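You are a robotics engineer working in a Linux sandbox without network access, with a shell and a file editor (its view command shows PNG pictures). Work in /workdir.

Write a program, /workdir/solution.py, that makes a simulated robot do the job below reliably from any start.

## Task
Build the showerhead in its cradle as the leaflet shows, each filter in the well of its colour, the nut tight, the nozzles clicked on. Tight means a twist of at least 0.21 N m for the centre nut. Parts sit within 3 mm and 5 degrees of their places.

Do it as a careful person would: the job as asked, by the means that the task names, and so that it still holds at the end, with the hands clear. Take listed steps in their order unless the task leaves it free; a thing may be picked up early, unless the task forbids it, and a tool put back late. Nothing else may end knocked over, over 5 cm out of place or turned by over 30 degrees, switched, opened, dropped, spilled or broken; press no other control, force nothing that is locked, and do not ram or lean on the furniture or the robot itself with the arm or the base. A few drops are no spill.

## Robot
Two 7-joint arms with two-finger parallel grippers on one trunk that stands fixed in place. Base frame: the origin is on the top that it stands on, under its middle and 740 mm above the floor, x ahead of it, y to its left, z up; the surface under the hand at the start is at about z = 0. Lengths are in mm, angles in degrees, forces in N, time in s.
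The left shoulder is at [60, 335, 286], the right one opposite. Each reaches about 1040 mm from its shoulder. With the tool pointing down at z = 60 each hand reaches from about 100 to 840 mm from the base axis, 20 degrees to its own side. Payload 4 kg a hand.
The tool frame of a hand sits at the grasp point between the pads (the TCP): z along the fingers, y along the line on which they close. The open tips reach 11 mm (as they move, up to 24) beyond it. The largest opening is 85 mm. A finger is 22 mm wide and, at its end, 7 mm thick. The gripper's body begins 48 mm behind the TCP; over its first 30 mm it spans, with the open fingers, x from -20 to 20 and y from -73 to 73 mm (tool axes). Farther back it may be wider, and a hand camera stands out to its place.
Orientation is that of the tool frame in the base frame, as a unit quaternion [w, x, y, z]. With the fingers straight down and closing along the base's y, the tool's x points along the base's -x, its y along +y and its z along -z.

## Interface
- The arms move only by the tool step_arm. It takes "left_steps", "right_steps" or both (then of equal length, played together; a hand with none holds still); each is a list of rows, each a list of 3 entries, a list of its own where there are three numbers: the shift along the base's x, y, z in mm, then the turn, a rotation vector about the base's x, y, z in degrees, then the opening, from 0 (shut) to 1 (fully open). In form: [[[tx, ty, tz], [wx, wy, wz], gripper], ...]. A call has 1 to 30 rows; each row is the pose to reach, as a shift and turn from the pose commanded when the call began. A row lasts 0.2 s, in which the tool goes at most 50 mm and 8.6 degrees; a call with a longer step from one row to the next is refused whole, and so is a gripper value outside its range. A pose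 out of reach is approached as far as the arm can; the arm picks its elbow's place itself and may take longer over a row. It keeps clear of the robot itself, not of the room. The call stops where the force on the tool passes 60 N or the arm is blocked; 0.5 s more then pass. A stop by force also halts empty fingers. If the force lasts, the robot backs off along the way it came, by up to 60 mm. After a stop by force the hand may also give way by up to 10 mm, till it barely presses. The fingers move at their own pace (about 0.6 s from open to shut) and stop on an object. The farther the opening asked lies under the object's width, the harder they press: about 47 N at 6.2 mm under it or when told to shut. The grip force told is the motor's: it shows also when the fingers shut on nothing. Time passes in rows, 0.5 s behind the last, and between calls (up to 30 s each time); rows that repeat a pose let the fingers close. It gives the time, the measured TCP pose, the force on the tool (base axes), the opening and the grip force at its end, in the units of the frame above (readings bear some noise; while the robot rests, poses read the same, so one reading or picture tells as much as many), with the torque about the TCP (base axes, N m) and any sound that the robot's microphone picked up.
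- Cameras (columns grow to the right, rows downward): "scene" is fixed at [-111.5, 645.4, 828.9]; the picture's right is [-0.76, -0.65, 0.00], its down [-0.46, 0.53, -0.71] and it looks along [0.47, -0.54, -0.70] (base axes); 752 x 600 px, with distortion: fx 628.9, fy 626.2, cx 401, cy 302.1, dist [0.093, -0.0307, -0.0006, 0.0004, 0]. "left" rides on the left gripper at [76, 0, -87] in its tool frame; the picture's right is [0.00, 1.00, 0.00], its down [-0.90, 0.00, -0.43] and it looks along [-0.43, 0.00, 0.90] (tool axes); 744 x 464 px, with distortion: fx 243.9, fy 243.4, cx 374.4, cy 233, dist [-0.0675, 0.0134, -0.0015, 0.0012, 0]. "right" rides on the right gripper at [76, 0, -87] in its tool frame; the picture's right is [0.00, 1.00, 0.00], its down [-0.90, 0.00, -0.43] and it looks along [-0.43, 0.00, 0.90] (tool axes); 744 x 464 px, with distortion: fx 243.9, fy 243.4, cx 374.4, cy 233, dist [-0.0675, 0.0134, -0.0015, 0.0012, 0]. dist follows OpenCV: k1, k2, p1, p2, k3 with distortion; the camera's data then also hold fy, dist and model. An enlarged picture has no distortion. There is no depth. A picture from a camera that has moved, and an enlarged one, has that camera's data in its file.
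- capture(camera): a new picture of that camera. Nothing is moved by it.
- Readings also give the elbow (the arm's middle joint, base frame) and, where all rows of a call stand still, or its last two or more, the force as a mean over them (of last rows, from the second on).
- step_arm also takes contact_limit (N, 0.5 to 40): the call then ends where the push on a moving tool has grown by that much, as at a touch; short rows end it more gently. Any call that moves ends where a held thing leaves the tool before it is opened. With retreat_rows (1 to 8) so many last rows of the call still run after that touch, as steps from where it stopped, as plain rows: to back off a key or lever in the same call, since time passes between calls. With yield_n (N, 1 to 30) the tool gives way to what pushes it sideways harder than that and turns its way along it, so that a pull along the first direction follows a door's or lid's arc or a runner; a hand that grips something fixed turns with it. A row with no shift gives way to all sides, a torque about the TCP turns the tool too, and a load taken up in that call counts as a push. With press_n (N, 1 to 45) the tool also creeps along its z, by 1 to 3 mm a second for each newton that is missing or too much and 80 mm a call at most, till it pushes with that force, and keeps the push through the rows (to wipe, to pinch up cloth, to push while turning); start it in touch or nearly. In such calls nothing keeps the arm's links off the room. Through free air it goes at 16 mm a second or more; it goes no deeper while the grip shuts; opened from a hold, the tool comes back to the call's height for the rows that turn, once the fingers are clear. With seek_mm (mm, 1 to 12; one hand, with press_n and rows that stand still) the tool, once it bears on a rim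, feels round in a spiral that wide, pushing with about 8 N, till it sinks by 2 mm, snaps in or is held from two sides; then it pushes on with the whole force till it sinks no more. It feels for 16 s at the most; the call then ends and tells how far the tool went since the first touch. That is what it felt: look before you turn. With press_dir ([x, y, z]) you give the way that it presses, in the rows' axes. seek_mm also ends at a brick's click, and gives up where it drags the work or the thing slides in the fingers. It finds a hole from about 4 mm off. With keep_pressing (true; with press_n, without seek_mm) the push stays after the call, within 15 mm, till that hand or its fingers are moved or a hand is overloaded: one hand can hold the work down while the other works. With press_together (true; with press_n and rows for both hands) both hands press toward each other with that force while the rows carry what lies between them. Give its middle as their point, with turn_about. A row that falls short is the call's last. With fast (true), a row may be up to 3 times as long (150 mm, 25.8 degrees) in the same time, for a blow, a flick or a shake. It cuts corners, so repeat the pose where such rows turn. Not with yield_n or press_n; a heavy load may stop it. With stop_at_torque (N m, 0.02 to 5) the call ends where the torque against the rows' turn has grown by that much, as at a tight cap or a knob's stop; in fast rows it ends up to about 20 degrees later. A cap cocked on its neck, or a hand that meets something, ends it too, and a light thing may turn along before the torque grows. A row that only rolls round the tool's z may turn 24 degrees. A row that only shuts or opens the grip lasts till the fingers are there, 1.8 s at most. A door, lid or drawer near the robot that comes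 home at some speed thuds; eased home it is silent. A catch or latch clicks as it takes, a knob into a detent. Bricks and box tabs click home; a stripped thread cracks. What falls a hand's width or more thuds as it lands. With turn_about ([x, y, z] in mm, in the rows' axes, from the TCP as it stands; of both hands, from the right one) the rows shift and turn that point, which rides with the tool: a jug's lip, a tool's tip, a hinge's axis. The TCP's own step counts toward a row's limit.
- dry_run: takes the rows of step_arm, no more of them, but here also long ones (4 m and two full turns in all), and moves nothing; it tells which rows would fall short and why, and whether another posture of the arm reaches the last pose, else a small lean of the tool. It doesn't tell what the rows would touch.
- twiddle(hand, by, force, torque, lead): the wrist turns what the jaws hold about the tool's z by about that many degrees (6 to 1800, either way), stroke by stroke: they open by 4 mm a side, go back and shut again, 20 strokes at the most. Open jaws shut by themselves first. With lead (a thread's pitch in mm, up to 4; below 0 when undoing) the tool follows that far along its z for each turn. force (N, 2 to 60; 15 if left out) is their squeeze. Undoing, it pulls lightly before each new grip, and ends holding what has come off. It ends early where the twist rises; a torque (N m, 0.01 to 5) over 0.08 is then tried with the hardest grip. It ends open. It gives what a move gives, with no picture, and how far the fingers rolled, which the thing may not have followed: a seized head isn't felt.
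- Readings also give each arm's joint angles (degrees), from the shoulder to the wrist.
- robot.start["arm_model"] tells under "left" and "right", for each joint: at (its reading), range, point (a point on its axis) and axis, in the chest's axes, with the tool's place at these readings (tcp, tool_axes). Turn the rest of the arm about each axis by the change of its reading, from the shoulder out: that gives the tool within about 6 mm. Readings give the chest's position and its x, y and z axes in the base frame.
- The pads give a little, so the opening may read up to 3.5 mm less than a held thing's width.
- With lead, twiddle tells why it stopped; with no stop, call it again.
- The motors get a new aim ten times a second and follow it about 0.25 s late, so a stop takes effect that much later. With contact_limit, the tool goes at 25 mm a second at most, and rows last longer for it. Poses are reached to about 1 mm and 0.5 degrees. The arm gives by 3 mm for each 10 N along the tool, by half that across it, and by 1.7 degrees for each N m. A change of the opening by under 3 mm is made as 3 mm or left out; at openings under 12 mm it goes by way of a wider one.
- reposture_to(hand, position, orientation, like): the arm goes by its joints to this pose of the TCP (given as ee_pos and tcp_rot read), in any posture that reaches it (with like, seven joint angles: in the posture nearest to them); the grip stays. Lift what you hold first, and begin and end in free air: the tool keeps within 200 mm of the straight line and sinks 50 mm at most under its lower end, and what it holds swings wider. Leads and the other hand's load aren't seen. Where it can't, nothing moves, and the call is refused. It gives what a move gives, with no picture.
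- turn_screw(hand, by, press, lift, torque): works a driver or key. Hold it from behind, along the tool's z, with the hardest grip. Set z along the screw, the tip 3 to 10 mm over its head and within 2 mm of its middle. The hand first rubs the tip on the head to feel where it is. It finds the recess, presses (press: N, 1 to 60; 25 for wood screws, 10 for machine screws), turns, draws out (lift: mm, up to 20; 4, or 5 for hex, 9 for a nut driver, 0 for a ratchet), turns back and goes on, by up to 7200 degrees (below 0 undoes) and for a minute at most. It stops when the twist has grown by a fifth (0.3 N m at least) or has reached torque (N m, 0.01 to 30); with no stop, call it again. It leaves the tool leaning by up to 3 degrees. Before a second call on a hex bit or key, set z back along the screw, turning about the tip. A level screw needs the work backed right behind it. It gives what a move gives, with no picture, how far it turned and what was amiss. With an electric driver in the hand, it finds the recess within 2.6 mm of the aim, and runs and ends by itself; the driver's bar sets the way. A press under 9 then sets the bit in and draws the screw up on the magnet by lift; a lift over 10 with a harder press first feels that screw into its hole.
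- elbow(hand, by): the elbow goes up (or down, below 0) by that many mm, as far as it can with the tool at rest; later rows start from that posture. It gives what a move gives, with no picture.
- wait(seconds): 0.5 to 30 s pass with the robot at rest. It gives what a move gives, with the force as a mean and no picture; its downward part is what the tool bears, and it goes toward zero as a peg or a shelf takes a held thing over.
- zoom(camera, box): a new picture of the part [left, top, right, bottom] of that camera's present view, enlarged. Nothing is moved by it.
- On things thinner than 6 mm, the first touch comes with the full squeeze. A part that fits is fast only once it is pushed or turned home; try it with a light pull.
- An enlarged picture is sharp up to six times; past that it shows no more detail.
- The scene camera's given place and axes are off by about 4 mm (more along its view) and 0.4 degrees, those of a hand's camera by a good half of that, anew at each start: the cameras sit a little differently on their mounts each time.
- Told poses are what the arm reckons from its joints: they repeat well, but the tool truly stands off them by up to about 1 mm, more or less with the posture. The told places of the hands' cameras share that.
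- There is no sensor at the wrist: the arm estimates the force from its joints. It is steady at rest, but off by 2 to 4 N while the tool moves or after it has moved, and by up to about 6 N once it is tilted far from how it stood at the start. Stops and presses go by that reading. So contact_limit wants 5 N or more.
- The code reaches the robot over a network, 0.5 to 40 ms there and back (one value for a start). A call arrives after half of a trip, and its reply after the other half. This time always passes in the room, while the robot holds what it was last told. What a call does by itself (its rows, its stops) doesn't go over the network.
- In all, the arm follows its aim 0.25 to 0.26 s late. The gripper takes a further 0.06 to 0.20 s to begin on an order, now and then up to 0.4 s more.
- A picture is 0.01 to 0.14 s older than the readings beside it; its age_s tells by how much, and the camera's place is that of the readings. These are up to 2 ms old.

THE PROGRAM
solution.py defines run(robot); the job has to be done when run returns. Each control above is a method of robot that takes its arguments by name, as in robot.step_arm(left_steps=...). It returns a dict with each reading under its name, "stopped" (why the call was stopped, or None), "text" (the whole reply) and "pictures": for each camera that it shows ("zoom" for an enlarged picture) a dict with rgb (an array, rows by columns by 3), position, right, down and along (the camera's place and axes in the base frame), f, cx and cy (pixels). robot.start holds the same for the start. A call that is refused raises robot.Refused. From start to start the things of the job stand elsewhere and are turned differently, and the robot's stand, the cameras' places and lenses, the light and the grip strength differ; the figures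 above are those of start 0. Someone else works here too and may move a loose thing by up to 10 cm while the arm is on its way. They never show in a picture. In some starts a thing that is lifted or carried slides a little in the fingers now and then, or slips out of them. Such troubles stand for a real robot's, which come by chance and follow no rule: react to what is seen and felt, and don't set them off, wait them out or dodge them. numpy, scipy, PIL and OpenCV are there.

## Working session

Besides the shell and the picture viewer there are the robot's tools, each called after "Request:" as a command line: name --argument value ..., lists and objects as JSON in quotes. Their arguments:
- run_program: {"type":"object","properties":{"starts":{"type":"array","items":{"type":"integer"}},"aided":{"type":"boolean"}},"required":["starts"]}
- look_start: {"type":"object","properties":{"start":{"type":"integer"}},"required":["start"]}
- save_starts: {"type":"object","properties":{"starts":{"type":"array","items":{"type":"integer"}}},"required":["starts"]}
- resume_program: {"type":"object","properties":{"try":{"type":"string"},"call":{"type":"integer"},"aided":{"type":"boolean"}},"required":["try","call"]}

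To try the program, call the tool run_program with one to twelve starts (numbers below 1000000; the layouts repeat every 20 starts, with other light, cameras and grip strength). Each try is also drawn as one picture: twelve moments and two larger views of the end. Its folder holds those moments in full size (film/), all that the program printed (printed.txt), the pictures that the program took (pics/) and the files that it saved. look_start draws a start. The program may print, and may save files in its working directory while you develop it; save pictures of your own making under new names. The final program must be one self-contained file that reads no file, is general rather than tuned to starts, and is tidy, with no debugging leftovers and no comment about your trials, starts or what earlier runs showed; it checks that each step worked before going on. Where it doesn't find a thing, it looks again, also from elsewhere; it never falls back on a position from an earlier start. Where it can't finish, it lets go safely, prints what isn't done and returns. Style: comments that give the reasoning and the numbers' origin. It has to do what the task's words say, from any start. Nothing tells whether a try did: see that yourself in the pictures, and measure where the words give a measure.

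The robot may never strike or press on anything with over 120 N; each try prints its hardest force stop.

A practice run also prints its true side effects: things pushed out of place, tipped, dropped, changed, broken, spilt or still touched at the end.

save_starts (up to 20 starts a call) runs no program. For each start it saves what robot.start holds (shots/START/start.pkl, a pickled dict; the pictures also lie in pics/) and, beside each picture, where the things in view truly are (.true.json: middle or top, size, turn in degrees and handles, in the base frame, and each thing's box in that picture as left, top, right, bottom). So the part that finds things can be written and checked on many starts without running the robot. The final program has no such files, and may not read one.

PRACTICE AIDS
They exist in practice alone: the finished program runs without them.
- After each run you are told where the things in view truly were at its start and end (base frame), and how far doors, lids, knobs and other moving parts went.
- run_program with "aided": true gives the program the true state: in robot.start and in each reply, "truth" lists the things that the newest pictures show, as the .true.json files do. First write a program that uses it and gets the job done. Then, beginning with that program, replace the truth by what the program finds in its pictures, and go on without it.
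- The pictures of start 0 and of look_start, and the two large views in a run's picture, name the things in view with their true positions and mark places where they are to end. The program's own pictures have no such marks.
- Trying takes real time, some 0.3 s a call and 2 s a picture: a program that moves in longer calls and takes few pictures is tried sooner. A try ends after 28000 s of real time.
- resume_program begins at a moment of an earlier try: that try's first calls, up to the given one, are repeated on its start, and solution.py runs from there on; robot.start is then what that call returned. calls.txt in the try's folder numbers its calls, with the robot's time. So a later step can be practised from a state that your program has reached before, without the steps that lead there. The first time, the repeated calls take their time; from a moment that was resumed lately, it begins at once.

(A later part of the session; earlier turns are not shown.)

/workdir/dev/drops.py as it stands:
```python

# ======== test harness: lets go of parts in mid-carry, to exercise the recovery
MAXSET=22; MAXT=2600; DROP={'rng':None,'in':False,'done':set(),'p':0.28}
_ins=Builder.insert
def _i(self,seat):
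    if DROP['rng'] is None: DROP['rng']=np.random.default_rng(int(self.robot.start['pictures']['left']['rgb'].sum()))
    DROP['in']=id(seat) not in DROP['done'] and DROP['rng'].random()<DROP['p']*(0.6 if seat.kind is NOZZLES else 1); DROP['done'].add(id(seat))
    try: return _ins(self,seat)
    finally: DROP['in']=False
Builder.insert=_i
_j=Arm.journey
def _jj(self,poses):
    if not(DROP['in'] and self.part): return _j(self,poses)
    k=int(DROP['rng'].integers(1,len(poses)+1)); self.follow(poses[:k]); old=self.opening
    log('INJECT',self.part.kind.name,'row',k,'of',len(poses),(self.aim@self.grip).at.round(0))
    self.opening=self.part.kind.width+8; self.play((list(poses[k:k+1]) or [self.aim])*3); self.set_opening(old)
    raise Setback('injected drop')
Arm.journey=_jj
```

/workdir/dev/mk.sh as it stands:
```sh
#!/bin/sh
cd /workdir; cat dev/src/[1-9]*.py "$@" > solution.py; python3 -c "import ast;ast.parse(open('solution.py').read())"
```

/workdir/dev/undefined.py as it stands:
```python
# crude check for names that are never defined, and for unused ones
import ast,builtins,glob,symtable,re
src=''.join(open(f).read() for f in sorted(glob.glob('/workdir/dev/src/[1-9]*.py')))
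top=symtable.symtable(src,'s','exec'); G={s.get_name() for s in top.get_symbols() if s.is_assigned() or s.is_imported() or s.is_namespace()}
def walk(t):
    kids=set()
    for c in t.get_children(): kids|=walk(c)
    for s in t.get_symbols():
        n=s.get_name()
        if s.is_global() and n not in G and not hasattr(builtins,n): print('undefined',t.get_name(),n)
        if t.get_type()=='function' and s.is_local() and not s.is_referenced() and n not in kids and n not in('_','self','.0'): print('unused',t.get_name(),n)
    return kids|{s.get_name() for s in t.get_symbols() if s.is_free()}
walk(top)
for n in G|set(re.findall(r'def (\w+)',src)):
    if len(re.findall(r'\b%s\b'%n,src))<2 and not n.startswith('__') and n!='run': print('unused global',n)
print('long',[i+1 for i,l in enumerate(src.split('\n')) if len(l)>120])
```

```bash
cd /workdir/dev; cat src/8_build.py; ./mk.sh dev/spy.py dev/drops.py; python3 undefined.py 2>&1 | tail -5; wc -l ../solution.py
```

```text
# --------------------------------------------------------------------------------- assembly

NUT_PITCH = 1.25  # an M8 stud
NUT_TORQUE = 0.32  # the 0.21 N m asked for, with a margin for the wrist's estimate
PLATE_TURN = 30.0  # the leaflet shows the handle midway between two nozzles
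FIRM_PUSH = 46.0  # push fits take up to 45 N; one more step still stays under the arm's stop at 60


@dataclass(eq=False)
class Seat:
    """Where a part belongs."""
    kind: Kind
    carrier: Shape  # BODY or PLATE
    at: np.ndarray  # the part's underside, in the carrier's frame
    entry: float  # how far over that the part meets the post, well or spigot
    sticks: float = 0.0  # how far over it a light push leaves the part, for it has to be pressed or screwed on
    filled: bool = False


class Builder(Handler):
    """Puts the parts on their seats."""

    def __init__(self, robot):
        super().__init__(robot)
        self.seats = []  # in the leaflet's order

    def build(self):
        self.survey()
        if self.room.body is None:
            raise Stuck("the showerhead's body is nowhere to be seen")
        wells = self.read_wells()
        self.seats = [Seat(POST_SEAL, BODY, UP * BOWL_FLOOR, POST_TOP - BOWL_FLOOR, 50),
                      *(Seat(kind, BODY, wells[kind.colour], WELL_DEPTH) for kind in FILTERS),
                      Seat(DIFFUSER_DISC, BODY, UP * 42, POST_TOP - 42),
                      Seat(SPRAY_PLATE, BODY, UP * BOWL_RIM, POST_TOP - BOWL_RIM),
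                      Seat(CENTRE_NUT, PLATE, UP * PLATE.height, 10, 7.5),
                      *(Seat(NOZZLES, PLATE, spigot, 7, 5.7) for spigot in SPIGOTS)]
        for seat in self.seats:
            self.fill(seat)

    def read_wells(self):
        """Which well has which colour."""
        for height in (150, 200, 120):
            arm = self.begin_best(self.view_options(self.room.body.at, height), "the bowl").arm
            with contextlib.suppress(Setback):
                self.measure_carrier(BODY)
                body, shot = self.room.body, arm.zoom(self.room.body.at + UP * 25, 60)
                rim = np.array([polar(14.5, angle, WELL_DEPTH) for angle in range(0, 360, 10)])
                wells = {colour_name(shot, body.to_world(well + rim)): well for well in WELLS}
                if set(wells) == {kind.colour for kind in FILTERS}:
                    return wells
        raise Stuck("the wells' colours cannot be told apart")

    def fill(self, seat):
        """Brings a part onto the seat, and starts over after each setback."""
        for _ in range(16):
            try:
                part = self.bring(seat)
                if part is None:
                    continue
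                if seat.kind is CENTRE_NUT:
                    self.screw_home(part, seat)
                    self.true_up_plate(part, seat)
                else:
                    self.push_home(part, seat)
                seat.filled = part.seated = True
                return
            except Setback as setback:
                print(f"{seat.kind.name}: {setback}; trying again")
                self.recover()
        raise Stuck(f"the {seat.kind.name} would not go onto its seat")

    def bring(self, seat):
        """Returns the part that is now on the seat's axis with the hand over it, or None if it has to be taken anew."""
        self.unwind(self.arm)
        part = self.find(seat.kind)[0]
        # A part that sticks on a post or spigot is never pulled: it would lift the light body out of its cradle.
        if seat.sticks and self.room.in_cradle(part.middle) and not part.perched:
            arm = self.begin_best(self.view_options(self.room.body.at, 165), "the showerhead").arm
            self.measure_carrier(seat.carrier)
            part.pose = self.look_closely(arm, part) or part.pose
            for other in self.seats:
                if other.kind is seat.kind and not other.filled and self.is_over(part, other):
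                    seat.at, other.at = other.at, seat.at  # a nozzle may have fallen onto any free spigot
                    self.begin_best(self.seat_options(part, seat), "the showerhead")
                    return part
        self.take(part)
        part.perched = False
        if self.insert(seat):
            return part
        self.set_down()
        return None

    def recover(self):
        """Leaves the working hand empty and clear of things."""
        arm = self.arm
        with contextlib.suppress(Setback):
            if arm.aim.at[2] < 130:
                arm.move(arm.aim @ Pose(-UP * 30), step=12)
        with contextlib.suppress(Setback):
            if arm.part:
                self.measure_grip()
        for attempt in range(5):
            with contextlib.suppress(Setback):
                if arm.part and attempt == 2:  # other spots and ways are open from there
                    self.travel(arm, arm.rest.shifted([100, 0, -200]))
                if arm.part:
                    self.set_down()
            if arm.part and not arm.holds():
                arm.part.pose = arm.measured() @ arm.grip
                self.lose(arm.part, "has slipped")
                arm.part = None
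        if arm.part:  # the hand gets nowhere with it, so it goes straight down onto whatever is there
            self.lost_at = arm.aim.at
            with contextlib.suppress(Setback):
                self.lower_and_let_go(Pose([*arm.aim.at[:2], TIP_REACH / 2], arm.aim.axes))
        if arm.part:
            raise Stuck(f"the {arm.part.kind.name} cannot be set down")

    def carrier(self, shape):
        if shape is BODY:
            return self.room.body
        return next(part.pose for part in self.room.parts if part.kind is SPRAY_PLATE)

    def measure_carrier(self, shape):
        """Measures the body or the plate with the working hand's camera, so that this hand's own errors drop out."""
        pose = self.carrier(shape)
        others = [pair for pair in self.room.solids(pose.at) if pair[0] is not shape]
        shot = self.arm.zoom(pose.to_world(shape.middle), 66)
        # The diffuser hides all that tells the bowl's turn; with nozzles on, the plate looks alike every 10 degrees.
        cover, spin = (DIFFUSER_DISC, 0.1) if shape is BODY else (NOZZLES, 3)
        guesses = [pose]
        if not any(part.kind is cover and part.seated for part in self.room.parts):
            guesses, spin = [pose @ Pose(axes=turn(z=angle)) for angle in span(8 if shape is BODY else 30, 1)], 30
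        for reach in (4, 15):
            shifts = grid(span(reach, 1), span(reach, 1), [0])
            fit = fit_shape(shot, shape, guesses, shifts, [9, 9, 1, 0.3, 0.3, spin], others)
            if fit.quality > 0.52:
                # A picture tells the distance only to about a millimetre; the height in the cradle is known better.
                sight = fit.pose.to_world(shape.middle) - shot.camera.at
                level = 0 if shape is BODY else BOWL_RIM
                pose.at, pose.axes = fit.pose.at + sight / sight[2] * (level - fit.pose.at[2]), turn(z=fit.pose.yaw)
                return
        raise Setback("the showerhead cannot be made out")

    def target(self, seat):
        carrier = self.carrier(seat.carrier)
        return Pose(carrier.to_world(seat.at), turn(z=carrier.yaw + PLATE_TURN))

    def holding(self, target, heading, height):
        """The tool's pose that holds the part upright, that high over the target, at about that heading."""
        arm = self.arm
        axes = tool_axes(heading)
        axes = shortest_turn(axes @ arm.grip.axes[:, 2], UP) @ axes
        if arm.part.kind is SPRAY_PLATE:
            axes = turn(z=wrap(target.yaw - Pose(axes=axes @ arm.grip.axes).yaw, PLATE.period)) @ axes
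        return Pose(target.at + UP * height - axes @ arm.grip.at, axes)

    def held_straight(self):
        """Whether the part sits so in the fingers that they stay clear of what is round its seat."""
        arm = self.arm
        kind = arm.part.kind
        if kind.two_ended and arm.grip.tilt < 90:
            arm.grip = kind.shape.turned_over(arm.grip)
        tips = arm.grip.to_local(UP * TIP_REACH)
        centred = norm(tips[:2]) < (1.3 if kind is CENTRE_NUT else 3.5)  # the nut turns about the tool's own axis
        return arm.grip.tilt > 172 and centred and -2.2 < tips[2] - kind.tips < 5

    def headings(self, arm, seat):
        """Off the middle there is room for the fingers only along the circle of wells or spigots."""
        middle = self.carrier(seat.carrier).at
        if norm(seat.at[:2]):
            return bearing(self.target(seat).at - middle) + np.array([0, 180])
        return bearing(middle - arm.shoulder) + span(90, 30)

    def seat_options(self, part, seat):
        """Poses for an empty hand over a part that is on its seat's axis."""
        at = self.target(seat).at + UP * (seat.sticks + seat.kind.tips + TIP_REACH + LOOK_BACK)
        tools = [(arm, Pose(at, tool_axes(heading))) for arm in self.arms for heading in self.headings(arm, seat)]
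        return [Option(self.effort(arm, tool), arm, [tool], part.kind.width + 8) for arm, tool in tools]

    def insert(self, seat):
        """Lowers the held part onto its seat. Tells whether it went there; if not, it has to be taken anew."""
        arm, kind = self.arm, seat.kind
        if not self.held_straight():
            return False
        target, obstacles, options = self.target(seat), self.room.obstacles(arm.part), []
        # Over its seat a disc hides the bowl and the fingers hide the plate, so the hand stops short to look.
        stand_off = 95 if kind.ledge else 60 if kind is NOZZLES else 0
        for heading in self.headings(arm, seat):
            poses = [self.holding(target, heading, height) for height in (seat.entry + 12, 0)]
            if stand_off:
                at = self.carrier(seat.carrier).at - polar(stand_off, heading_of(poses[0]))
                poses.insert(0, Pose([*at[:2], 150], poses[0].axes))
            gap = clearance(obstacles, poses[-1], kind.width + 5)
            options.append(Option(self.effort(arm, poses[0]) + 3 * max(0, 1.5 - gap), arm, poses, arm.opening))
        heading = heading_of(self.begin_best(options, "the showerhead").poses[0])
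        for attempt in range(3):
            self.measure_grip()
            if not self.held_straight():
                return False
            if attempt == 0 or not stand_off:
                self.measure_carrier(seat.carrier)
                target = self.target(seat)
            if attempt == 0 and stand_off:
                over_nut = POST_TOP + 17 - target.at[2]
                arm.move(*(self.holding(target, heading, height) for height in (over_nut, seat.entry + 12)))
                self.measure_grip()
            arm.move(self.holding(target, heading, seat.entry + 3), step=10)
            # The seal slides in its light grip before a push is felt, so it is only taken just past where it binds.
            arm.touch(self.holding(target, heading, seat.sticks - (3 if kind.soft else 6)), 8)
            arm.part.pose = arm.measured() @ arm.grip
            proud = self.height_over(arm.part, seat) - seat.sticks
            if arm.reply.get("heard") or (-4 < proud < 1.8 if seat.sticks else proud < 5):
                return True
            arm.move(self.holding(target, heading, seat.entry + 12), step=8)
        return False

    # What a part needs once it is on its seat

    def height_over(self, part, seat):
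        return part.pose.at[2] - self.target(seat).at[2]

    def is_over(self, part, seat):
        """Whether the part is on the post or spigot, or in the well, however far down."""
        aside, height = norm((part.middle - self.target(seat).at)[:2]), self.height_over(part, seat)
        # A nozzle can wedge with one edge on the plate, which is 17 degrees; the seal cocks as far on its post.
        return aside < 6 and -4 < height < seat.entry + 1 and part.pose.tilt < 25

    def check(self, part, seat):
        """Looks whether the part is home: within 1.8 of the 3 mm and 3 of the 5 degrees allowed."""
        shape, target = part.kind.shape, self.target(seat)
        expected = target.shifted(UP * max(0, self.height_over(part, seat)))
        middle, others = expected.to_world(shape.middle), self.room.solids(target.at, part)
        shot, shifts = self.arm.zoom(middle, shape.radius + 16), grid(span(2, 1), span(2, 1), span(5, 1))
        fits = []
        for tilt in [np.zeros(3)] + [polar(angle, way) for angle in (7, 14) for way in range(0, 360, 420 // angle)]:
            guess = expected.turned(turn(*tilt), middle)
            fits.append(fit_shape(shot, shape, [guess], shifts, [1, 1, 3, 2, 2, 30], others))
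            if fits[-1].quality > (0.6 if part.kind.ledge or part.kind is CENTRE_NUT else 0.78):
                break
        if best_of(fits).quality < 0.5:
            raise self.lose(part, "is not to be seen on its seat")
        part.pose = best_of(fits).pose
        if not self.is_over(part, seat):
            raise Setback(f"the {part.kind.name} has missed its seat")
        return self.height_over(part, seat) < 1.8 and part.pose.tilt < 3

    def push_home(self, part, seat):
        """Lets go and presses from above while the part stands proud; pushed between the pads, it would cock."""
        arm, kind = self.arm, seat.kind
        if arm.part:
            self.let_go(5 if kind in FILTERS else 8)
        for _ in range(3):
            if self.check(part, seat):
                return
            home = Pose(self.target(seat).at + UP * (kind.shape.height + TIP_REACH), tool_axes(heading_of(arm.aim)))
            looking, opening = Pose([*home.at[:2], arm.aim.at[2]], home.axes), arm.opening
            arm.opening = 0 if norm(seat.at[:2]) else 15  # in the middle, the tips straddle the 12 mm post
            arm.follow([looking] * 3)
            arm.move(home.shifted(UP * (self.height_over(part, seat) + 2)), step=12)
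            arm.press(home.shifted(-UP * 3), FIRM_PUSH, 7 if norm(seat.at[:2]) else 0)
            part.pose = self.target(seat).shifted(UP * (arm.measured().at - home.at))
            arm.opening = opening
            arm.move(looking, step=12)
        part.perched = self.height_over(part, seat) > seat.sticks
        raise Setback(f"the {kind.name} does not go home")

    def twiddle(self, nut, angle, squeeze, **limit):
        """Turns the nut by that angle, stroke by stroke, and lets go. Returns why it stopped sooner, if it did."""
        arm, lead = self.arm, float(np.copysign(NUT_PITCH, angle))
        reply = arm.call("twiddle", hand=arm.side, by=angle, force=squeeze, lead=lead, **limit)
        arm.reply, arm.part = reply, None
        arm.aim = arm.measured()
        nut.pose = nut.pose.shifted(-UP * lead * abs(reply["fingers rolled"]) / 360)
        arm.set_opening(nut.kind.width + 12)
        return reply["stopped"]

    def screw_home(self, part, seat):
        """Runs the nut down its six turns of thread and tightens it."""
        arm, stopped = self.arm, None
        for _ in range(16):
            if arm.part is None:  # the hand strays up the nut as it twiddles, so it is set right after each few strokes
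                home = self.check(part, seat)
                heading = bearing(part.middle - arm.shoulder)
                arm.move(Pose(part.pose.at + UP * (part.kind.tips + TIP_REACH), tool_axes(heading)), step=8)
                if home and stopped and any(arm.twist_on(NUT_TORQUE) > NUT_TORQUE - 0.05 for _ in range(2)):
                    arm.move(arm.aim.shifted(UP * LOOK_BACK), step=12)
                    return
            stopped = self.twiddle(part, 540, 20, torque=NUT_TORQUE)
        raise Setback("the nut does not come tight")

    def true_up_plate(self, nut, seat):
        """If the nut has dragged the plate round, eases the nut, turns the plate back and tightens again."""
        arm, plate, allowance = self.arm, self.carrier(PLATE), 0.0
        for attempt in itertools.count():
            over_nut = arm.aim
            arm.move(Pose([*(plate.at - polar(60, heading_of(over_nut)))[:2], 150], over_nut.axes))
            self.measure_carrier(PLATE)
            error = wrap(plate.yaw - self.room.body.yaw - PLATE_TURN, PLATE.period)
            if abs(error) < (3.5 if attempt < 3 else 5):  # of the 5 degrees allowed
                return
            if attempt == 4:
                raise Stuck("the spray plate keeps turning along with the nut")
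            arm.move(over_nut, over_nut.shifted(-UP * LOOK_BACK), step=12)
            self.twiddle(nut, -180, 60)
            arm.move(over_nut, step=12)
            if attempt:  # a drag that comes again is allowed for
                allowance -= error
            self.turn_plate(allowance - error)
            self.screw_home(nut, seat)

    def turn_plate(self, angle):
        """Turns the plate under the eased nut by the nearest spigot, and comes back to where the hand was."""
        arm, plate = self.arm, self.carrier(PLATE)
        start, opening = arm.aim, arm.opening
        headings = [plate.yaw + bearing(spigot) for spigot in SPIGOTS]
        heading = min(headings, key=lambda each: abs(wrap(each - heading_of(start))))
        hold = Pose(plate.at + polar(SPIGOT_CIRCLE, heading, PLATE_FACE + 2 + TIP_REACH), tool_axes(heading))
        arm.opening = 18  # twice the spigot's width
        arm.move(Pose([*hold.at[:2], start.at[2]], hold.axes), hold, step=12)
        arm.set_opening(0)
        arm.follow([hold.turned(turn(z=share), plate.at) for share in np.linspace(0, angle, 12)])
        plate.axes = turn(z=angle) @ plate.axes
        arm.set_opening(18)
        arm.move(Pose([*arm.aim.at[:2], start.at[2]], arm.aim.axes), start, step=12)
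        arm.set_opening(opening)

    def finish(self):
        """Lets go of anything still held, as low as can be, and takes both hands away."""
        with contextlib.suppress(Setback, Stuck):
            self.recover()
        for arm in (self.arm, *self.arms):
            with contextlib.suppress(Setback):
                if not arm.is_at(arm.rest, 20, 10):
                    self.travel(arm, arm.rest)


def run(robot):
    builder = Builder(robot)
    try:
        builder.build()
        print("The showerhead is built.")
    except (Setback, Stuck) as trouble:
        left = [seat.kind.name for seat in builder.seats if not seat.filled]
        print(f"Stopped, because {trouble}. Not fitted: {', '.join(left) or 'any part'}.")
    finally:
        builder.finish()
unused read_wells shot
unused read_wells rim
unused seat_options part
unused seat_options at
long []
1980 ../solution.py
```

Request:
run_program --starts '[327,346,335,360,361,363,365,367,369,372,374,378]'

```text
start 327: the program ran to its end; ended at 821 s after 618 calls; force stops 0; side effects: none; picture: runs/033_start327/film.png
truly, at the start (base frame, mm): post seal middle [340.0, 368.0, 12.0], turned -75.0 degrees; cotton filter middle [399.0, 517.0, 12.0], turned -107.0 degrees; carbon filter middle [330.0, 265.0, 12.0], turned -124.0 degrees; citrus filter middle [423.0, 441.0, 12.0], turned 22.0 degrees; mineral filter middle [435.0, 346.0, 12.0], turned 124.0 degrees; diffuser disc middle [473.0, 238.0, 8.0], turned 149.0 degrees; spray plate middle [29.0, 174.0, 18.0], turned 160.0 degrees; nozzle middle [240.0, 307.0, 8.0], turned 34.0 degrees; nozzle middle [82.0, -63.0, 8.0], turned -128.0 degrees; nozzle middle [266.0, 279.0, 8.0], turned 125.0 degrees; nozzle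 middle [197.0, -113.0, 8.0], turned 40.0 degrees; nozzle middle [129.0, -202.0, 8.0], turned 167.0 degrees; nozzle middle [171.0, 193.0, 8.0], turned -127.0 degrees; centre nut middle [218.0, -47.0, 8.0], turned 83.0 degrees; showerhead body middle [350.0, 75.0, 48.0], turned -135.0 degrees; shower leaflet middle [725.0, 184.0, 133.0], turned -140.0 degrees
truly, at the end (base frame, mm): spray plate middle [297.0, 128.0, 56.0], turned 164.0 degrees; nozzle middle [288.0, 163.0, 70.0], turned -42.0 degrees; nozzle middle [271.0, 103.0, 70.0], turned -66.0 degrees; nozzle middle [323.0, 153.0, 70.0], turned -174.0 degrees; nozzle middle [262.0, 138.0, 70.0], turned 123.0 degrees; nozzle middle [306.0, 93.0, 70.0], turned 85.0 degrees; nozzle middle [332.0, 118.0, 70.0], turned 149.0 degrees; centre nut middle [297.0, 128.0, 81.0], turned 80.0 degrees; hose clips box middle [233.0, -559.0, 35.0], turned -131.0 degrees; showerhead body middle [350.0, 75.0, 48.0], turned -136.0 degrees
cotton filter: injected drop; trying again
carbon filter: injected drop; trying again
spray plate: injected drop; trying again
nozzle: the nozzle is no longer where it was; trying again
nozzle: no hand can get to a free spot on the table; trying again
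The showerhead is built.

start 346: the program ran to its end; ended at 1026 s after 746 calls; force stops 0; side effects: none; picture: runs/033_start346/film.png
truly, at the start (base frame, mm): post seal middle [323.0, 253.0, 12.0], turned 149.0 degrees; cotton filter middle [218.0, 163.0, 12.0], turned -136.0 degrees; citrus filter middle [143.0, -1.0, 12.0], turned 80.0 degrees; mineral filter middle [62.0, 75.0, 12.0], turned -10.0 degrees; diffuser disc middle [325.0, 157.0, 8.0], turned -78.0 degrees; spray plate middle [236.0, -288.0, 18.0], turned 0.0 degrees; nozzle middle [258.0, 266.0, 8.0], turned 62.0 degrees; nozzle middle [159.0, -201.0, 8.0], turned -162.0 degrees; nozzle middle [432.0, -237.0, 8.0], turned 154.0 degrees; nozzle middle [222.0, -165.0, 8.0], turned 62.0 degrees; nozzle middle [445.0, 39.0, 8.0], turned -28.0 degrees; nozzle middle [376.0, -189.0, 8.0], turned -54.0 degrees; centre nut middle [334.0, 52.0, 8.0], turned -133.0 degrees; showerhead body middle [344.0, -50.0, 48.0], turned -90.0 degrees; shower leaflet middle [523.0, 304.0, 133.0], turned -86.0 degrees; hose clips box middle [710.0, -580.0, 35.0], turned -86.0 degrees
truly, at the end (base frame, mm): spray plate middle [270.0, -50.0, 55.0], turned 89.0 degrees; nozzle middle [301.0, -68.0, 70.0], turned 141.0 degrees; nozzle middle [238.0, -68.0, 70.0], turned -61.0 degrees; nozzle middle [269.0, -86.0, 70.0], turned -140.0 degrees; nozzle middle [301.0, -32.0, 70.0], turned -3.0 degrees; nozzle middle [270.0, -14.0, 70.0], turned -41.0 degrees; nozzle middle [239.0, -32.0, 71.0], turned -10.0 degrees; centre nut middle [270.0, -49.0, 81.0], turned -180.0 degrees; shower leaflet middle [523.0, 304.0, 133.0], turned -86.0 degrees
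cotton filter: injected drop; trying again
nozzle: injected drop; trying again
nozzle: the nozzle is no longer where it was; trying again
nozzle: stopped in row 3 (right hand): the held thing left the tool; the commanded pose is now the measured one; trying again
nozzle: injected drop; trying again
The showerhead is built.

start 335: the program ran to its end; ended at 896 s after 646 calls; force stops 0; side effects: none; picture: runs/033_start335/film.png
truly, at the start (base frame, mm): post seal middle [272.0, 387.0, 12.0], turned 57.0 degrees; cotton filter middle [465.0, 405.0, 12.0], turned 12.0 degrees; carbon filter middle [471.0, 308.0, 12.0], turned 124.0 degrees; citrus filter middle [408.0, 463.0, 12.0], turned 44.0 degrees; mineral filter middle [412.0, 561.0, 12.0], turned 78.0 degrees; diffuser disc middle [643.0, 382.0, 8.0], turned -158.0 degrees; spray plate middle [245.0, -118.0, 18.0], turned 18.0 degrees; nozzle middle [402.0, -29.0, 8.0], turned 94.0 degrees; nozzle middle [496.0, 213.0, 8.0], turned 11.0 degrees; nozzle middle [188.0, 205.0, 8.0], turned 139.0 degrees; nozzle middle [388.0, 36.0, 8.0], turned -25.0 degrees; nozzle middle [219.0, 131.0, 8.0], turned -76.0 degrees; nozzle middle [531.0, 243.0, 8.0], turned 14.0 degrees; centre nut middle [309.0, 344.0, 8.0], turned -101.0 degrees; showerhead body middle [420.0, 145.0, 48.0], turned -135.0 degrees
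truly, at the end (base frame, mm): spray plate middle [367.0, 199.0, 55.0], turned -15.0 degrees; nozzle middle [376.0, 164.0, 70.0], turned 179.0 degrees; nozzle middle [393.0, 224.0, 70.0], turned 26.0 degrees; nozzle middle [402.0, 190.0, 70.0], turned -155.0 degrees; nozzle middle [341.0, 174.0, 70.0], turned 36.0 degrees; nozzle middle [332.0, 208.0, 71.0], turned 13.0 degrees; nozzle middle [358.0, 234.0, 70.0], turned -112.0 degrees; centre nut middle [367.0, 199.0, 81.0], turned -44.0 degrees; hose clips box middle [304.0, -488.0, 35.0], turned -131.0 degrees; showerhead body middle [420.0, 146.0, 48.0], turned -135.0 degrees
carbon filter: injected drop; trying again
centre nut: injected drop; trying again
nozzle: injected drop; trying again
The showerhead is built.

start 360: the program ran to its end; ended at 2659 s after 1154 calls; force stops 0; side effects: none; picture: runs/033_start360/film.png
truly, at the start (base frame, mm): post seal middle [246.0, 312.0, 12.0], turned -158.0 degrees; cotton filter middle [390.0, -132.0, 12.0], turned -128.0 degrees; carbon filter middle [338.0, 111.0, 12.0], turned -18.0 degrees; citrus filter middle [520.0, 209.0, 12.0], turned -79.0 degrees; mineral filter middle [181.0, -24.0, 12.0], turned 118.0 degrees; diffuser disc middle [381.0, 330.0, 8.0], turned -148.0 degrees; spray plate middle [531.0, -248.0, 18.0], turned -110.0 degrees; nozzle middle [198.0, -293.0, 8.0], turned 38.0 degrees; nozzle middle [255.0, -156.0, 8.0], turned 69.0 degrees; nozzle middle [369.0, -237.0, 8.0], turned -164.0 degrees; nozzle middle [256.0, -109.0, 8.0], turned 107.0 degrees; nozzle middle [349.0, -191.0, 8.0], turned 140.0 degrees; centre nut middle [419.0, 153.0, 8.0], turned 113.0 degrees; showerhead body middle [394.0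, 0.0, 48.0], turned -90.0 degrees; shower leaflet middle [666.0, 306.0, 133.0], turned -95.0 degrees; hose clips box middle [760.0, -530.0, 35.0], turned -86.0 degrees
truly, at the end (base frame, mm): post seal middle [321.0, 1.0, 30.0], turned 150.0 degrees; cotton filter middle [282.0, -164.0, 12.0], turned -142.0 degrees; carbon filter middle [338.0, 111.0, 12.0], turned -18.0 degrees; citrus filter middle [520.0, 209.0, 12.0], turned -79.0 degrees; mineral filter middle [181.0, -24.0, 12.0], turned 118.0 degrees; diffuser disc middle [381.0, 330.0, 8.0], turned -148.0 degrees; spray plate middle [531.0, -248.0, 18.0], turned -110.0 degrees; nozzle middle [86.0, 73.0, 8.0], turned -61.0 degrees; nozzle middle [198.0, -293.0, 8.0], turned 38.0 degrees; nozzle middle [255.0, -156.0, 8.0], turned 69.0 degrees; nozzle middle [369.0, -237.0, 8.0], turned -164.0 degrees; nozzle middle [256.0, -109.0, 8.0], turned 107.0 degrees; nozzle middle [349.0, -191.0, 8.0], turned 140.0 degrees; centre nut middle [419.0, 153.0, 8.0], turned 113.0 degrees; showerhead body middle [395.0, 0.0, 48.0], turned -90.0 degrees
cotton filter: injected drop; trying again
cotton filter: the cotton filter is no longer where it was; trying again
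cotton filter: the cotton filter is no longer where it was; trying again
cotton filter: the cotton filter is no longer where it was; trying again
cotton filter: the cotton filter is no longer where it was; trying again
cotton filter: the cotton filter is no longer where it was; trying again
cotton filter: the cotton filter is no longer where it was; trying again
cotton filter: the cotton filter is no longer where it was; trying again
cotton filter: the cotton filter is no longer where it was; trying again
cotton filter: the cotton filter is no longer where it was; trying again
cotton filter: the cotton filter is no longer where it was; trying again
cotton filter: the cotton filter is no longer where it was; trying again
cotton filter: the cotton filter is no longer where it was; trying again
cotton filter: the cotton filter is no longer where it was; trying again
cotton filter: the cotton filter is no longer where it was; trying again
DEV ABORT
DEV ABORT

start 361: the program ran to its end; ended at 890 s after 656 calls; force stops 0; side effects: none; picture: runs/033_start361/film.png
truly, at the start (base frame, mm): post seal middle [312.0, 310.0, 12.0], turned -6.0 degrees; cotton filter middle [145.0, 159.0, 12.0], turned -29.0 degrees; carbon filter middle [301.0, 238.0, 12.0], turned 152.0 degrees; citrus filter middle [192.0, 247.0, 12.0], turned -36.0 degrees; mineral filter middle [312.0, 155.0, 12.0], turned 78.0 degrees; diffuser disc middle [283.0, 454.0, 8.0], turned 101.0 degrees; spray plate middle [390.0, -246.0, 18.0], turned 88.0 degrees; nozzle middle [134.0, 24.0, 8.0], turned 34.0 degrees; nozzle middle [349.0, -133.0, 8.0], turned 131.0 degrees; nozzle middle [204.0, -156.0, 8.0], turned 148.0 degrees; nozzle middle [199.0, -84.0, 8.0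], turned -153.0 degrees; nozzle middle [262.0, -150.0, 8.0], turned -176.0 degrees; nozzle middle [351.0, -339.0, 8.0], turned -83.0 degrees; centre nut middle [198.0, 41.0, 8.0], turned 81.0 degrees; showerhead body middle [394.0, 0.0, 48.0], turned -90.0 degrees; shower leaflet middle [537.0, 356.0, 133.0], turned -93.0 degrees
truly, at the end (base frame, mm): spray plate middle [319.0, 1.0, 55.0], turned 148.0 degrees; nozzle middle [320.0, 37.0, 70.0], turned -80.0 degrees; nozzle middle [350.0, -18.0, 70.0], turned 167.0 degrees; nozzle middle [288.0, -16.0, 70.0], turned -130.0 degrees; nozzle middle [351.0, 18.0, 70.0], turned -59.0 degrees; nozzle middle [289.0, 20.0, 70.0], turned -107.0 degrees; nozzle middle [318.0, -35.0, 70.0], turned -3.0 degrees; centre nut middle [319.0, 1.0, 81.0], turned 32.0 degrees; shower leaflet middle [537.0, 356.0, 133.0], turned -93.0 degrees
carbon filter: injected drop; trying again
diffuser disc: injected drop; trying again
nozzle: injected drop; trying again
nozzle: injected drop; trying again
The showerhead is built.

start 363: the program ran to its end; ended at 872 s after 621 calls; force stops 0; side effects: none; picture: runs/033_start363/film.png
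truly, at the start (base frame, mm): post seal middle [191.0, 133.0, 12.0], turned -47.0 degrees; cotton filter middle [164.0, 332.0, 12.0], turned 106.0 degrees; carbon filter middle [162.0, 80.0, 12.0], turned 169.0 degrees; citrus filter middle [357.0, 263.0, 12.0], turned -87.0 degrees; mineral filter middle [502.0, 169.0, 12.0], turned 145.0 degrees; diffuser disc middle [414.0, 389.0, 8.0], turned 53.0 degrees; spray plate middle [353.0, -258.0, 18.0], turned -40.0 degrees; nozzle middle [281.0, 109.0, 8.0], turned -154.0 degrees; nozzle middle [197.0, -197.0, 8.0], turned -179.0 degrees; nozzle middle [193.0, -51.0, 8.0], turned -134.0 degrees; nozzle middle [385.0, -112.0, 8.0], turned 20.0 degrees; nozzle middle [405.0, 177.0, 8.0], turned 175.0 degrees; nozzle middle [335.0, 112.0, 8.0], turned 124.0 degrees; centre nut middle [126.0, 217.0, 8.0], turned -131.0 degrees; showerhead body middle [394.0, 0.0, 48.0], turned -90.0 degrees; shower leaflet middle [685.0, 290.0, 133.0], turned -85.0 degrees
truly, at the end (base frame, mm): spray plate middle [319.0, 1.0, 55.0], turned -30.0 degrees; nozzle middle [288.0, 19.0, 70.0], turned -105.0 degrees; nozzle middle [319.0, -35.0, 70.0], turned -171.0 degrees; nozzle middle [351.0, 19.0, 71.0], turned -159.0 degrees; nozzle middle [288.0, -17.0, 70.0], turned -22.0 degrees; nozzle middle [350.0, -17.0, 71.0], turned 178.0 degrees; nozzle middle [319.0, 37.0, 70.0], turned 157.0 degrees; centre nut middle [320.0, 1.0, 81.0], turned 114.0 degrees
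carbon filter: injected drop; trying again
citrus filter: injected drop; trying again
diffuser disc: injected drop; trying again
centre nut: injected drop; trying again
nozzle: stopped in row 6 (left hand): the held thing left the tool; the commanded pose is now the measured one; trying again
The showerhead is built.

start 365: the program ran to its end; ended at 790 s after 606 calls; force stops 0; side effects: none; picture: runs/033_start365/film.png
truly, at the start (base frame, mm): post seal middle [237.0, 296.0, 12.0], turned -100.0 degrees; cotton filter middle [285.0, 224.0, 12.0], turned -118.0 degrees; carbon filter middle [88.0, 191.0, 12.0], turned -34.0 degrees; citrus filter middle [117.0, 113.0, 12.0], turned -164.0 degrees; mineral filter middle [141.0, 336.0, 12.0], turned 141.0 degrees; diffuser disc middle [387.0, 362.0, 8.0], turned -65.0 degrees; spray plate middle [304.0, -80.0, 18.0], turned 118.0 degrees; nozzle middle [334.0, -245.0, 8.0], turned -23.0 degrees; nozzle middle [199.0, -59.0, 8.0], turned 53.0 degrees; nozzle middle [439.0, 15.0, 8.0], turned -7.0 degrees; nozzle middle [117.0, 4.0, 8.0], turned 112.0 degrees; nozzle middle [188.0, 2.0, 8.0], turned 16.0 degrees; nozzle middle [355.0, 223.0, 8.0], turned -25.0 degrees; centre nut middle [407.0, 266.0, 8.0], turned 169.0 degrees; showerhead body middle [344.0, 100.0, 48.0], turned -90.0 degrees; shower leaflet middle [613.0, 401.0, 133.0], turned -100.0 degrees
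truly, at the end (base frame, mm): cotton filter middle [293.0, 78.0, 30.0], turned -60.0 degrees; diffuser disc middle [270.0, 101.0, 50.0], turned -55.0 degrees; spray plate middle [269.0, 100.0, 55.0], turned 154.0 degrees; nozzle middle [301.0, 84.0, 70.0], turned 16.0 degrees; nozzle middle [239.0, 80.0, 70.0], turned 168.0 degrees; nozzle middle [271.0, 64.0, 70.0], turned -15.0 degrees; nozzle middle [237.0, 116.0, 70.0], turned 106.0 degrees; nozzle middle [267.0, 136.0, 70.0], turned 24.0 degrees; nozzle middle [299.0, 120.0, 71.0], turned 48.0 degrees; centre nut middle [269.0, 100.0, 81.0], turned 19.0 degrees; showerhead body middle [344.0, 100.0, 48.0], turned -90.0 degrees; shower leaflet middle [613.0, 401.0, 133.0], turned -100.0 degrees
citrus filter: stopped in row 4 (right hand): the held thing left the tool; the commanded pose is now the measured one; trying again
citrus filter: the citrus filter is no longer where it was; trying again
spray plate: injected drop; trying again
The showerhead is built.

start 367: the program ran to its end; ended at 1135 s after 817 calls; force stops 0; side effects: none; picture: runs/033_start367/film.png
truly, at the start (base frame, mm): post seal middle [340.0, 368.0, 12.0], turned -75.0 degrees; cotton filter middle [399.0, 517.0, 12.0], turned -107.0 degrees; carbon filter middle [330.0, 265.0, 12.0], turned -124.0 degrees; citrus filter middle [423.0, 441.0, 12.0], turned 22.0 degrees; mineral filter middle [435.0, 346.0, 12.0], turned 124.0 degrees; diffuser disc middle [473.0, 238.0, 8.0], turned 149.0 degrees; spray plate middle [29.0, 174.0, 18.0], turned 160.0 degrees; nozzle middle [240.0, 307.0, 8.0], turned 34.0 degrees; nozzle middle [82.0, -63.0, 8.0], turned -128.0 degrees; nozzle middle [266.0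, 279.0, 8.0], turned 125.0 degrees; nozzle middle [197.0, -113.0, 8.0], turned 40.0 degrees; nozzle middle [129.0, -202.0, 8.0], turned 167.0 degrees; nozzle middle [171.0, 193.0, 8.0], turned -127.0 degrees; centre nut middle [218.0, -47.0, 8.0], turned 83.0 degrees; showerhead body middle [350.0, 75.0, 48.0], turned -135.0 degrees; shower leaflet middle [725.0, 184.0, 133.0], turned -140.0 degrees
truly, at the end (base frame, mm): spray plate middle [297.0, 128.0, 55.0], turned 105.0 degrees; nozzle middle [288.0, 163.0, 70.0], turned -54.0 degrees; nozzle middle [272.0, 103.0, 70.0], turned -48.0 degrees; nozzle middle [323.0, 153.0, 70.0], turned -177.0 degrees; nozzle middle [263.0, 138.0, 71.0], turned 88.0 degrees; nozzle middle [306.0, 93.0, 71.0], turned -40.0 degrees; nozzle middle [332.0, 119.0, 70.0], turned 151.0 degrees; centre nut middle [297.0, 128.0, 81.0], turned 61.0 degrees; hose clips box middle [233.0, -559.0, 35.0], turned -131.0 degrees; showerhead body middle [349.0, 75.0, 48.0], turned -135.0 degrees
cotton filter: injected drop; trying again
carbon filter: injected drop; trying again
mineral filter: injected drop; trying again
nozzle: injected drop; trying again
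The showerhead is built.

start 369: the program ran to its end; ended at 797 s after 634 calls; force stops 0; side effects: none; picture: runs/033_start369/film.png
truly, at the start (base frame, mm): post seal middle [253.0, 448.0, 12.0], turned -102.0 degrees; cotton filter middle [240.0, 165.0, 12.0], turned -16.0 degrees; carbon filter middle [330.0, 215.0, 12.0], turned 80.0 degrees; citrus filter middle [119.0, 125.0, 12.0], turned -34.0 degrees; mineral filter middle [310.0, 143.0, 12.0], turned -85.0 degrees; diffuser disc middle [194.0, 266.0, 8.0], turned -98.0 degrees; spray plate middle [420.0, -243.0, 18.0], turned 68.0 degrees; nozzle middle [291.0, -264.0, 8.0], turned 51.0 degrees; nozzle middle [227.0, -218.0, 8.0], turned 29.0 degrees; nozzle middle [489.0, -85.0, 8.0], turned -113.0 degrees; nozzle middle [244.0, -345.0, 8.0], turned 160.0 degrees; nozzle middle [63.0, -165.0, 8.0], turned -178.0 degrees; nozzle middle [183.0, -169.0, 8.0], turned -23.0 degrees; centre nut middle [338.0, -71.0, 8.0], turned -7.0 degrees; showerhead body middle [344.0, 50.0, 48.0], turned -90.0 degrees; shower leaflet middle [591.0, 368.0, 133.0], turned -88.0 degrees
truly, at the end (base frame, mm): spray plate middle [271.0, 51.0, 56.0], turned 90.0 degrees; nozzle middle [291.0, -264.0, 8.0], turned 51.0 degrees; nozzle middle [227.0, -218.0, 8.0], turned 29.0 degrees; nozzle middle [489.0, -85.0, 8.0], turned -113.0 degrees; nozzle middle [244.0, -345.0, 8.0], turned 160.0 degrees; nozzle middle [63.0, -165.0, 8.0], turned -178.0 degrees; nozzle middle [183.0, -169.0, 8.0], turned -23.0 degrees; centre nut middle [234.0, -1.0, 41.0], turned -35.0 degrees; shower leaflet middle [591.0, 368.0, 133.0], turned -88.0 degrees
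cotton filter: injected drop; trying again
citrus filter: injected drop; trying again
diffuser disc: the diffuser disc is no longer where it was; trying again
spray plate: injected drop; trying again
centre nut: injected drop; trying again
Stopped, because the centre nut is nowhere to be seen. Not fitted: centre nut, nozzle, nozzle, nozzle, nozzle, nozzle, nozzle.

start 372: the program ran to its end; ended at 892 s after 671 calls; force stops 0; side effects: none; picture: runs/033_start372/film.png
truly, at the start (base frame, mm): post seal middle [311.0, 311.0, 12.0], turned 18.0 degrees; cotton filter middle [485.0, 225.0, 12.0], turned -108.0 degrees; carbon filter middle [191.0, -61.0, 12.0], turned 46.0 degrees; citrus filter middle [87.0, 99.0, 12.0], turned -62.0 degrees; mineral filter middle [479.0, 99.0, 12.0], turned 76.0 degrees; diffuser disc middle [344.0, 120.0, 8.0], turned -86.0 degrees; spray plate middle [383.0, -276.0, 18.0], turned -172.0 degrees; nozzle middle [549.0, -261.0, 8.0], turned -65.0 degrees; nozzle middle [357.0, 29.0, 8.0], turned -107.0 degrees; nozzle middle [293.0, -231.0, 8.0], turned -88.0 degrees; nozzle middle [412.0, -493.0, 8.0], turned -94.0 degrees; nozzle middle [177.0, -396.0, 8.0], turned 42.0 degrees; nozzle middle [499.0, 14.0, 8.0], turned 102.0 degrees; centre nut middle [233.0, 23.0, 8.0], turned -126.0 degrees; showerhead body middle [394.0, -100.0, 48.0], turned -90.0 degrees; shower leaflet middle [682.0, 188.0, 133.0], turned -102.0 degrees
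truly, at the end (base frame, mm): post seal middle [320.0, -100.0, 30.0], turned 17.0 degrees; cotton filter middle [342.0, -123.0, 30.0], turned -79.0 degrees; carbon filter middle [342.0, -78.0, 30.0], turned -33.0 degrees; citrus filter middle [297.0, -78.0, 30.0], turned 43.0 degrees; mineral filter middle [296.0, -123.0, 30.0], turned 61.0 degrees; diffuser disc middle [320.0, -100.0, 50.0], turned -44.0 degrees; spray plate middle [319.0, -100.0, 55.0], turned -152.0 degrees; nozzle middle [287.0, -117.0, 70.0], turned 23.0 degrees; nozzle middle [320.0, -64.0, 70.0], turned -70.0 degrees; nozzle middle [351.0, -83.0, 70.0], turned -84.0 degrees; nozzle middle [350.0, -119.0, 71.0], turned -106.0 degrees; nozzle middle [318.0, -136.0, 70.0], turned 145.0 degrees; nozzle middle [288.0, -81.0, 70.0], turned -102.0 degrees; centre nut middle [319.0, -100.0, 81.0], turned -135.0 degrees; showerhead body middle [394.0, -100.0, 48.0], turned -90.0 degrees
post seal: injected drop; trying again
carbon filter: injected drop; trying again
citrus filter: stopped in row 6 (right hand): the held thing left the tool; the commanded pose is now the measured one; trying again
spray plate: injected drop; trying again
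centre nut: injected drop; trying again
The showerhead is built.

start 374: the program ran to its end; ended at 866 s after 660 calls; force stops 0; side effects: none; picture: runs/033_start374/film.png
truly, at the start (base frame, mm): post seal middle [145.0, 231.0, 12.0], turned 118.0 degrees; cotton filter middle [330.0, 213.0, 12.0], turned 61.0 degrees; carbon filter middle [397.0, 290.0, 12.0], turned 36.0 degrees; citrus filter middle [203.0, 187.0, 12.0], turned -1.0 degrees; mineral filter middle [240.0, 291.0, 12.0], turned 60.0 degrees; diffuser disc middle [312.0, 401.0, 8.0], turned 51.0 degrees; spray plate middle [286.0, -136.0, 18.0], turned 3.0 degrees; nozzle middle [512.0, -71.0, 8.0], turned 47.0 degrees; nozzle middle [209.0, 74.0, 8.0], turned -48.0 degrees; nozzle middle [119.0, 25.0, 8.0], turned -112.0 degrees; nozzle middle [417.0, -29.0, 8.0], turned -18.0 degrees; nozzle middle [116.0, -134.0, 8.0], turned -13.0 degrees; nozzle middle [443.0, -73.0, 8.0], turned -171.0 degrees; centre nut middle [336.0, 286.0, 8.0], turned -79.0 degrees; showerhead body middle [394.0, 100.0, 48.0], turned -90.0 degrees; shower leaflet middle [683.0, 363.0, 133.0], turned -81.0 degrees
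truly, at the end (base frame, mm): spray plate middle [320.0, 100.0, 55.0], turned 90.0 degrees; nozzle middle [320.0, 64.0, 70.0], turned 123.0 degrees; nozzle middle [352.0, 117.0, 70.0], turned -69.0 degrees; nozzle middle [289.0, 118.0, 70.0], turned 147.0 degrees; nozzle middle [321.0, 136.0, 70.0], turned 30.0 degrees; nozzle middle [351.0, 81.0, 70.0], turned 47.0 degrees; nozzle middle [289.0, 82.0, 70.0], turned -149.0 degrees; centre nut middle [320.0, 99.0, 81.0], turned -161.0 degrees; showerhead body middle [394.0, 99.0, 48.0], turned -90.0 degrees
nozzle: the nozzle was not between the fingers; trying again
nozzle: injected drop; trying again
nozzle: injected drop; trying again
The showerhead is built.

start 378: the program ran to its end; ended at 830 s after 618 calls; force stops 0; side effects: none; picture: runs/033_start378/film.png
truly, at the start (base frame, mm): post seal middle [55.0, 189.0, 12.0], turned -157.0 degrees; cotton filter middle [271.0, 412.0, 12.0], turned 143.0 degrees; carbon filter middle [369.0, 250.0, 12.0], turned -168.0 degrees; citrus filter middle [145.0, 9.0, 12.0], turned -99.0 degrees; mineral filter middle [149.0, 146.0, 12.0], turned -58.0 degrees; diffuser disc middle [374.0, 339.0, 8.0], turned -173.0 degrees; spray plate middle [462.0, -75.0, 18.0], turned 160.0 degrees; nozzle middle [114.0, 198.0, 8.0], turned -99.0 degrees; nozzle middle [261.0, 318.0, 8.0], turned 143.0 degrees; nozzle middle [302.0, -199.0, 8.0], turned -76.0 degrees; nozzle middle [305.0, -9.0, 8.0], turned 93.0 degrees; nozzle middle [295.0, -73.0, 8.0], turned -20.0 degrees; nozzle middle [103.0, 133.0, 8.0], turned -94.0 degrees; centre nut middle [218.0, 244.0, 8.0], turned -55.0 degrees; showerhead body middle [344.0, 150.0, 48.0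], turned -90.0 degrees; shower leaflet middle [579.0, 440.0, 133.0], turned -84.0 degrees
truly, at the end (base frame, mm): cotton filter middle [291.0, 127.0, 30.0], turned 84.0 degrees; diffuser disc middle [269.0, 150.0, 50.0], turned -124.0 degrees; spray plate middle [269.0, 150.0, 56.0], turned -150.0 degrees; nozzle middle [238.0, 168.0, 70.0], turned 3.0 degrees; nozzle middle [269.0, 186.0, 70.0], turned -143.0 degrees; nozzle middle [300.0, 132.0, 70.0], turned 21.0 degrees; nozzle middle [300.0, 168.0, 70.0], turned 87.0 degrees; nozzle middle [268.0, 114.0, 71.0], turned 62.0 degrees; nozzle middle [237.0, 132.0, 70.0], turned 119.0 degrees; centre nut middle [269.0, 150.0, 81.0], turned -86.0 degrees; showerhead body middle [344.0, 149.0, 48.0], turned -90.0 degrees; shower leaflet middle [579.0, 440.0, 133.0], turned -84.0 degrees
post seal: the post seal is no longer where it was; trying again
carbon filter: injected drop; trying again
spray plate: injected drop; trying again
The showerhead is built.
```

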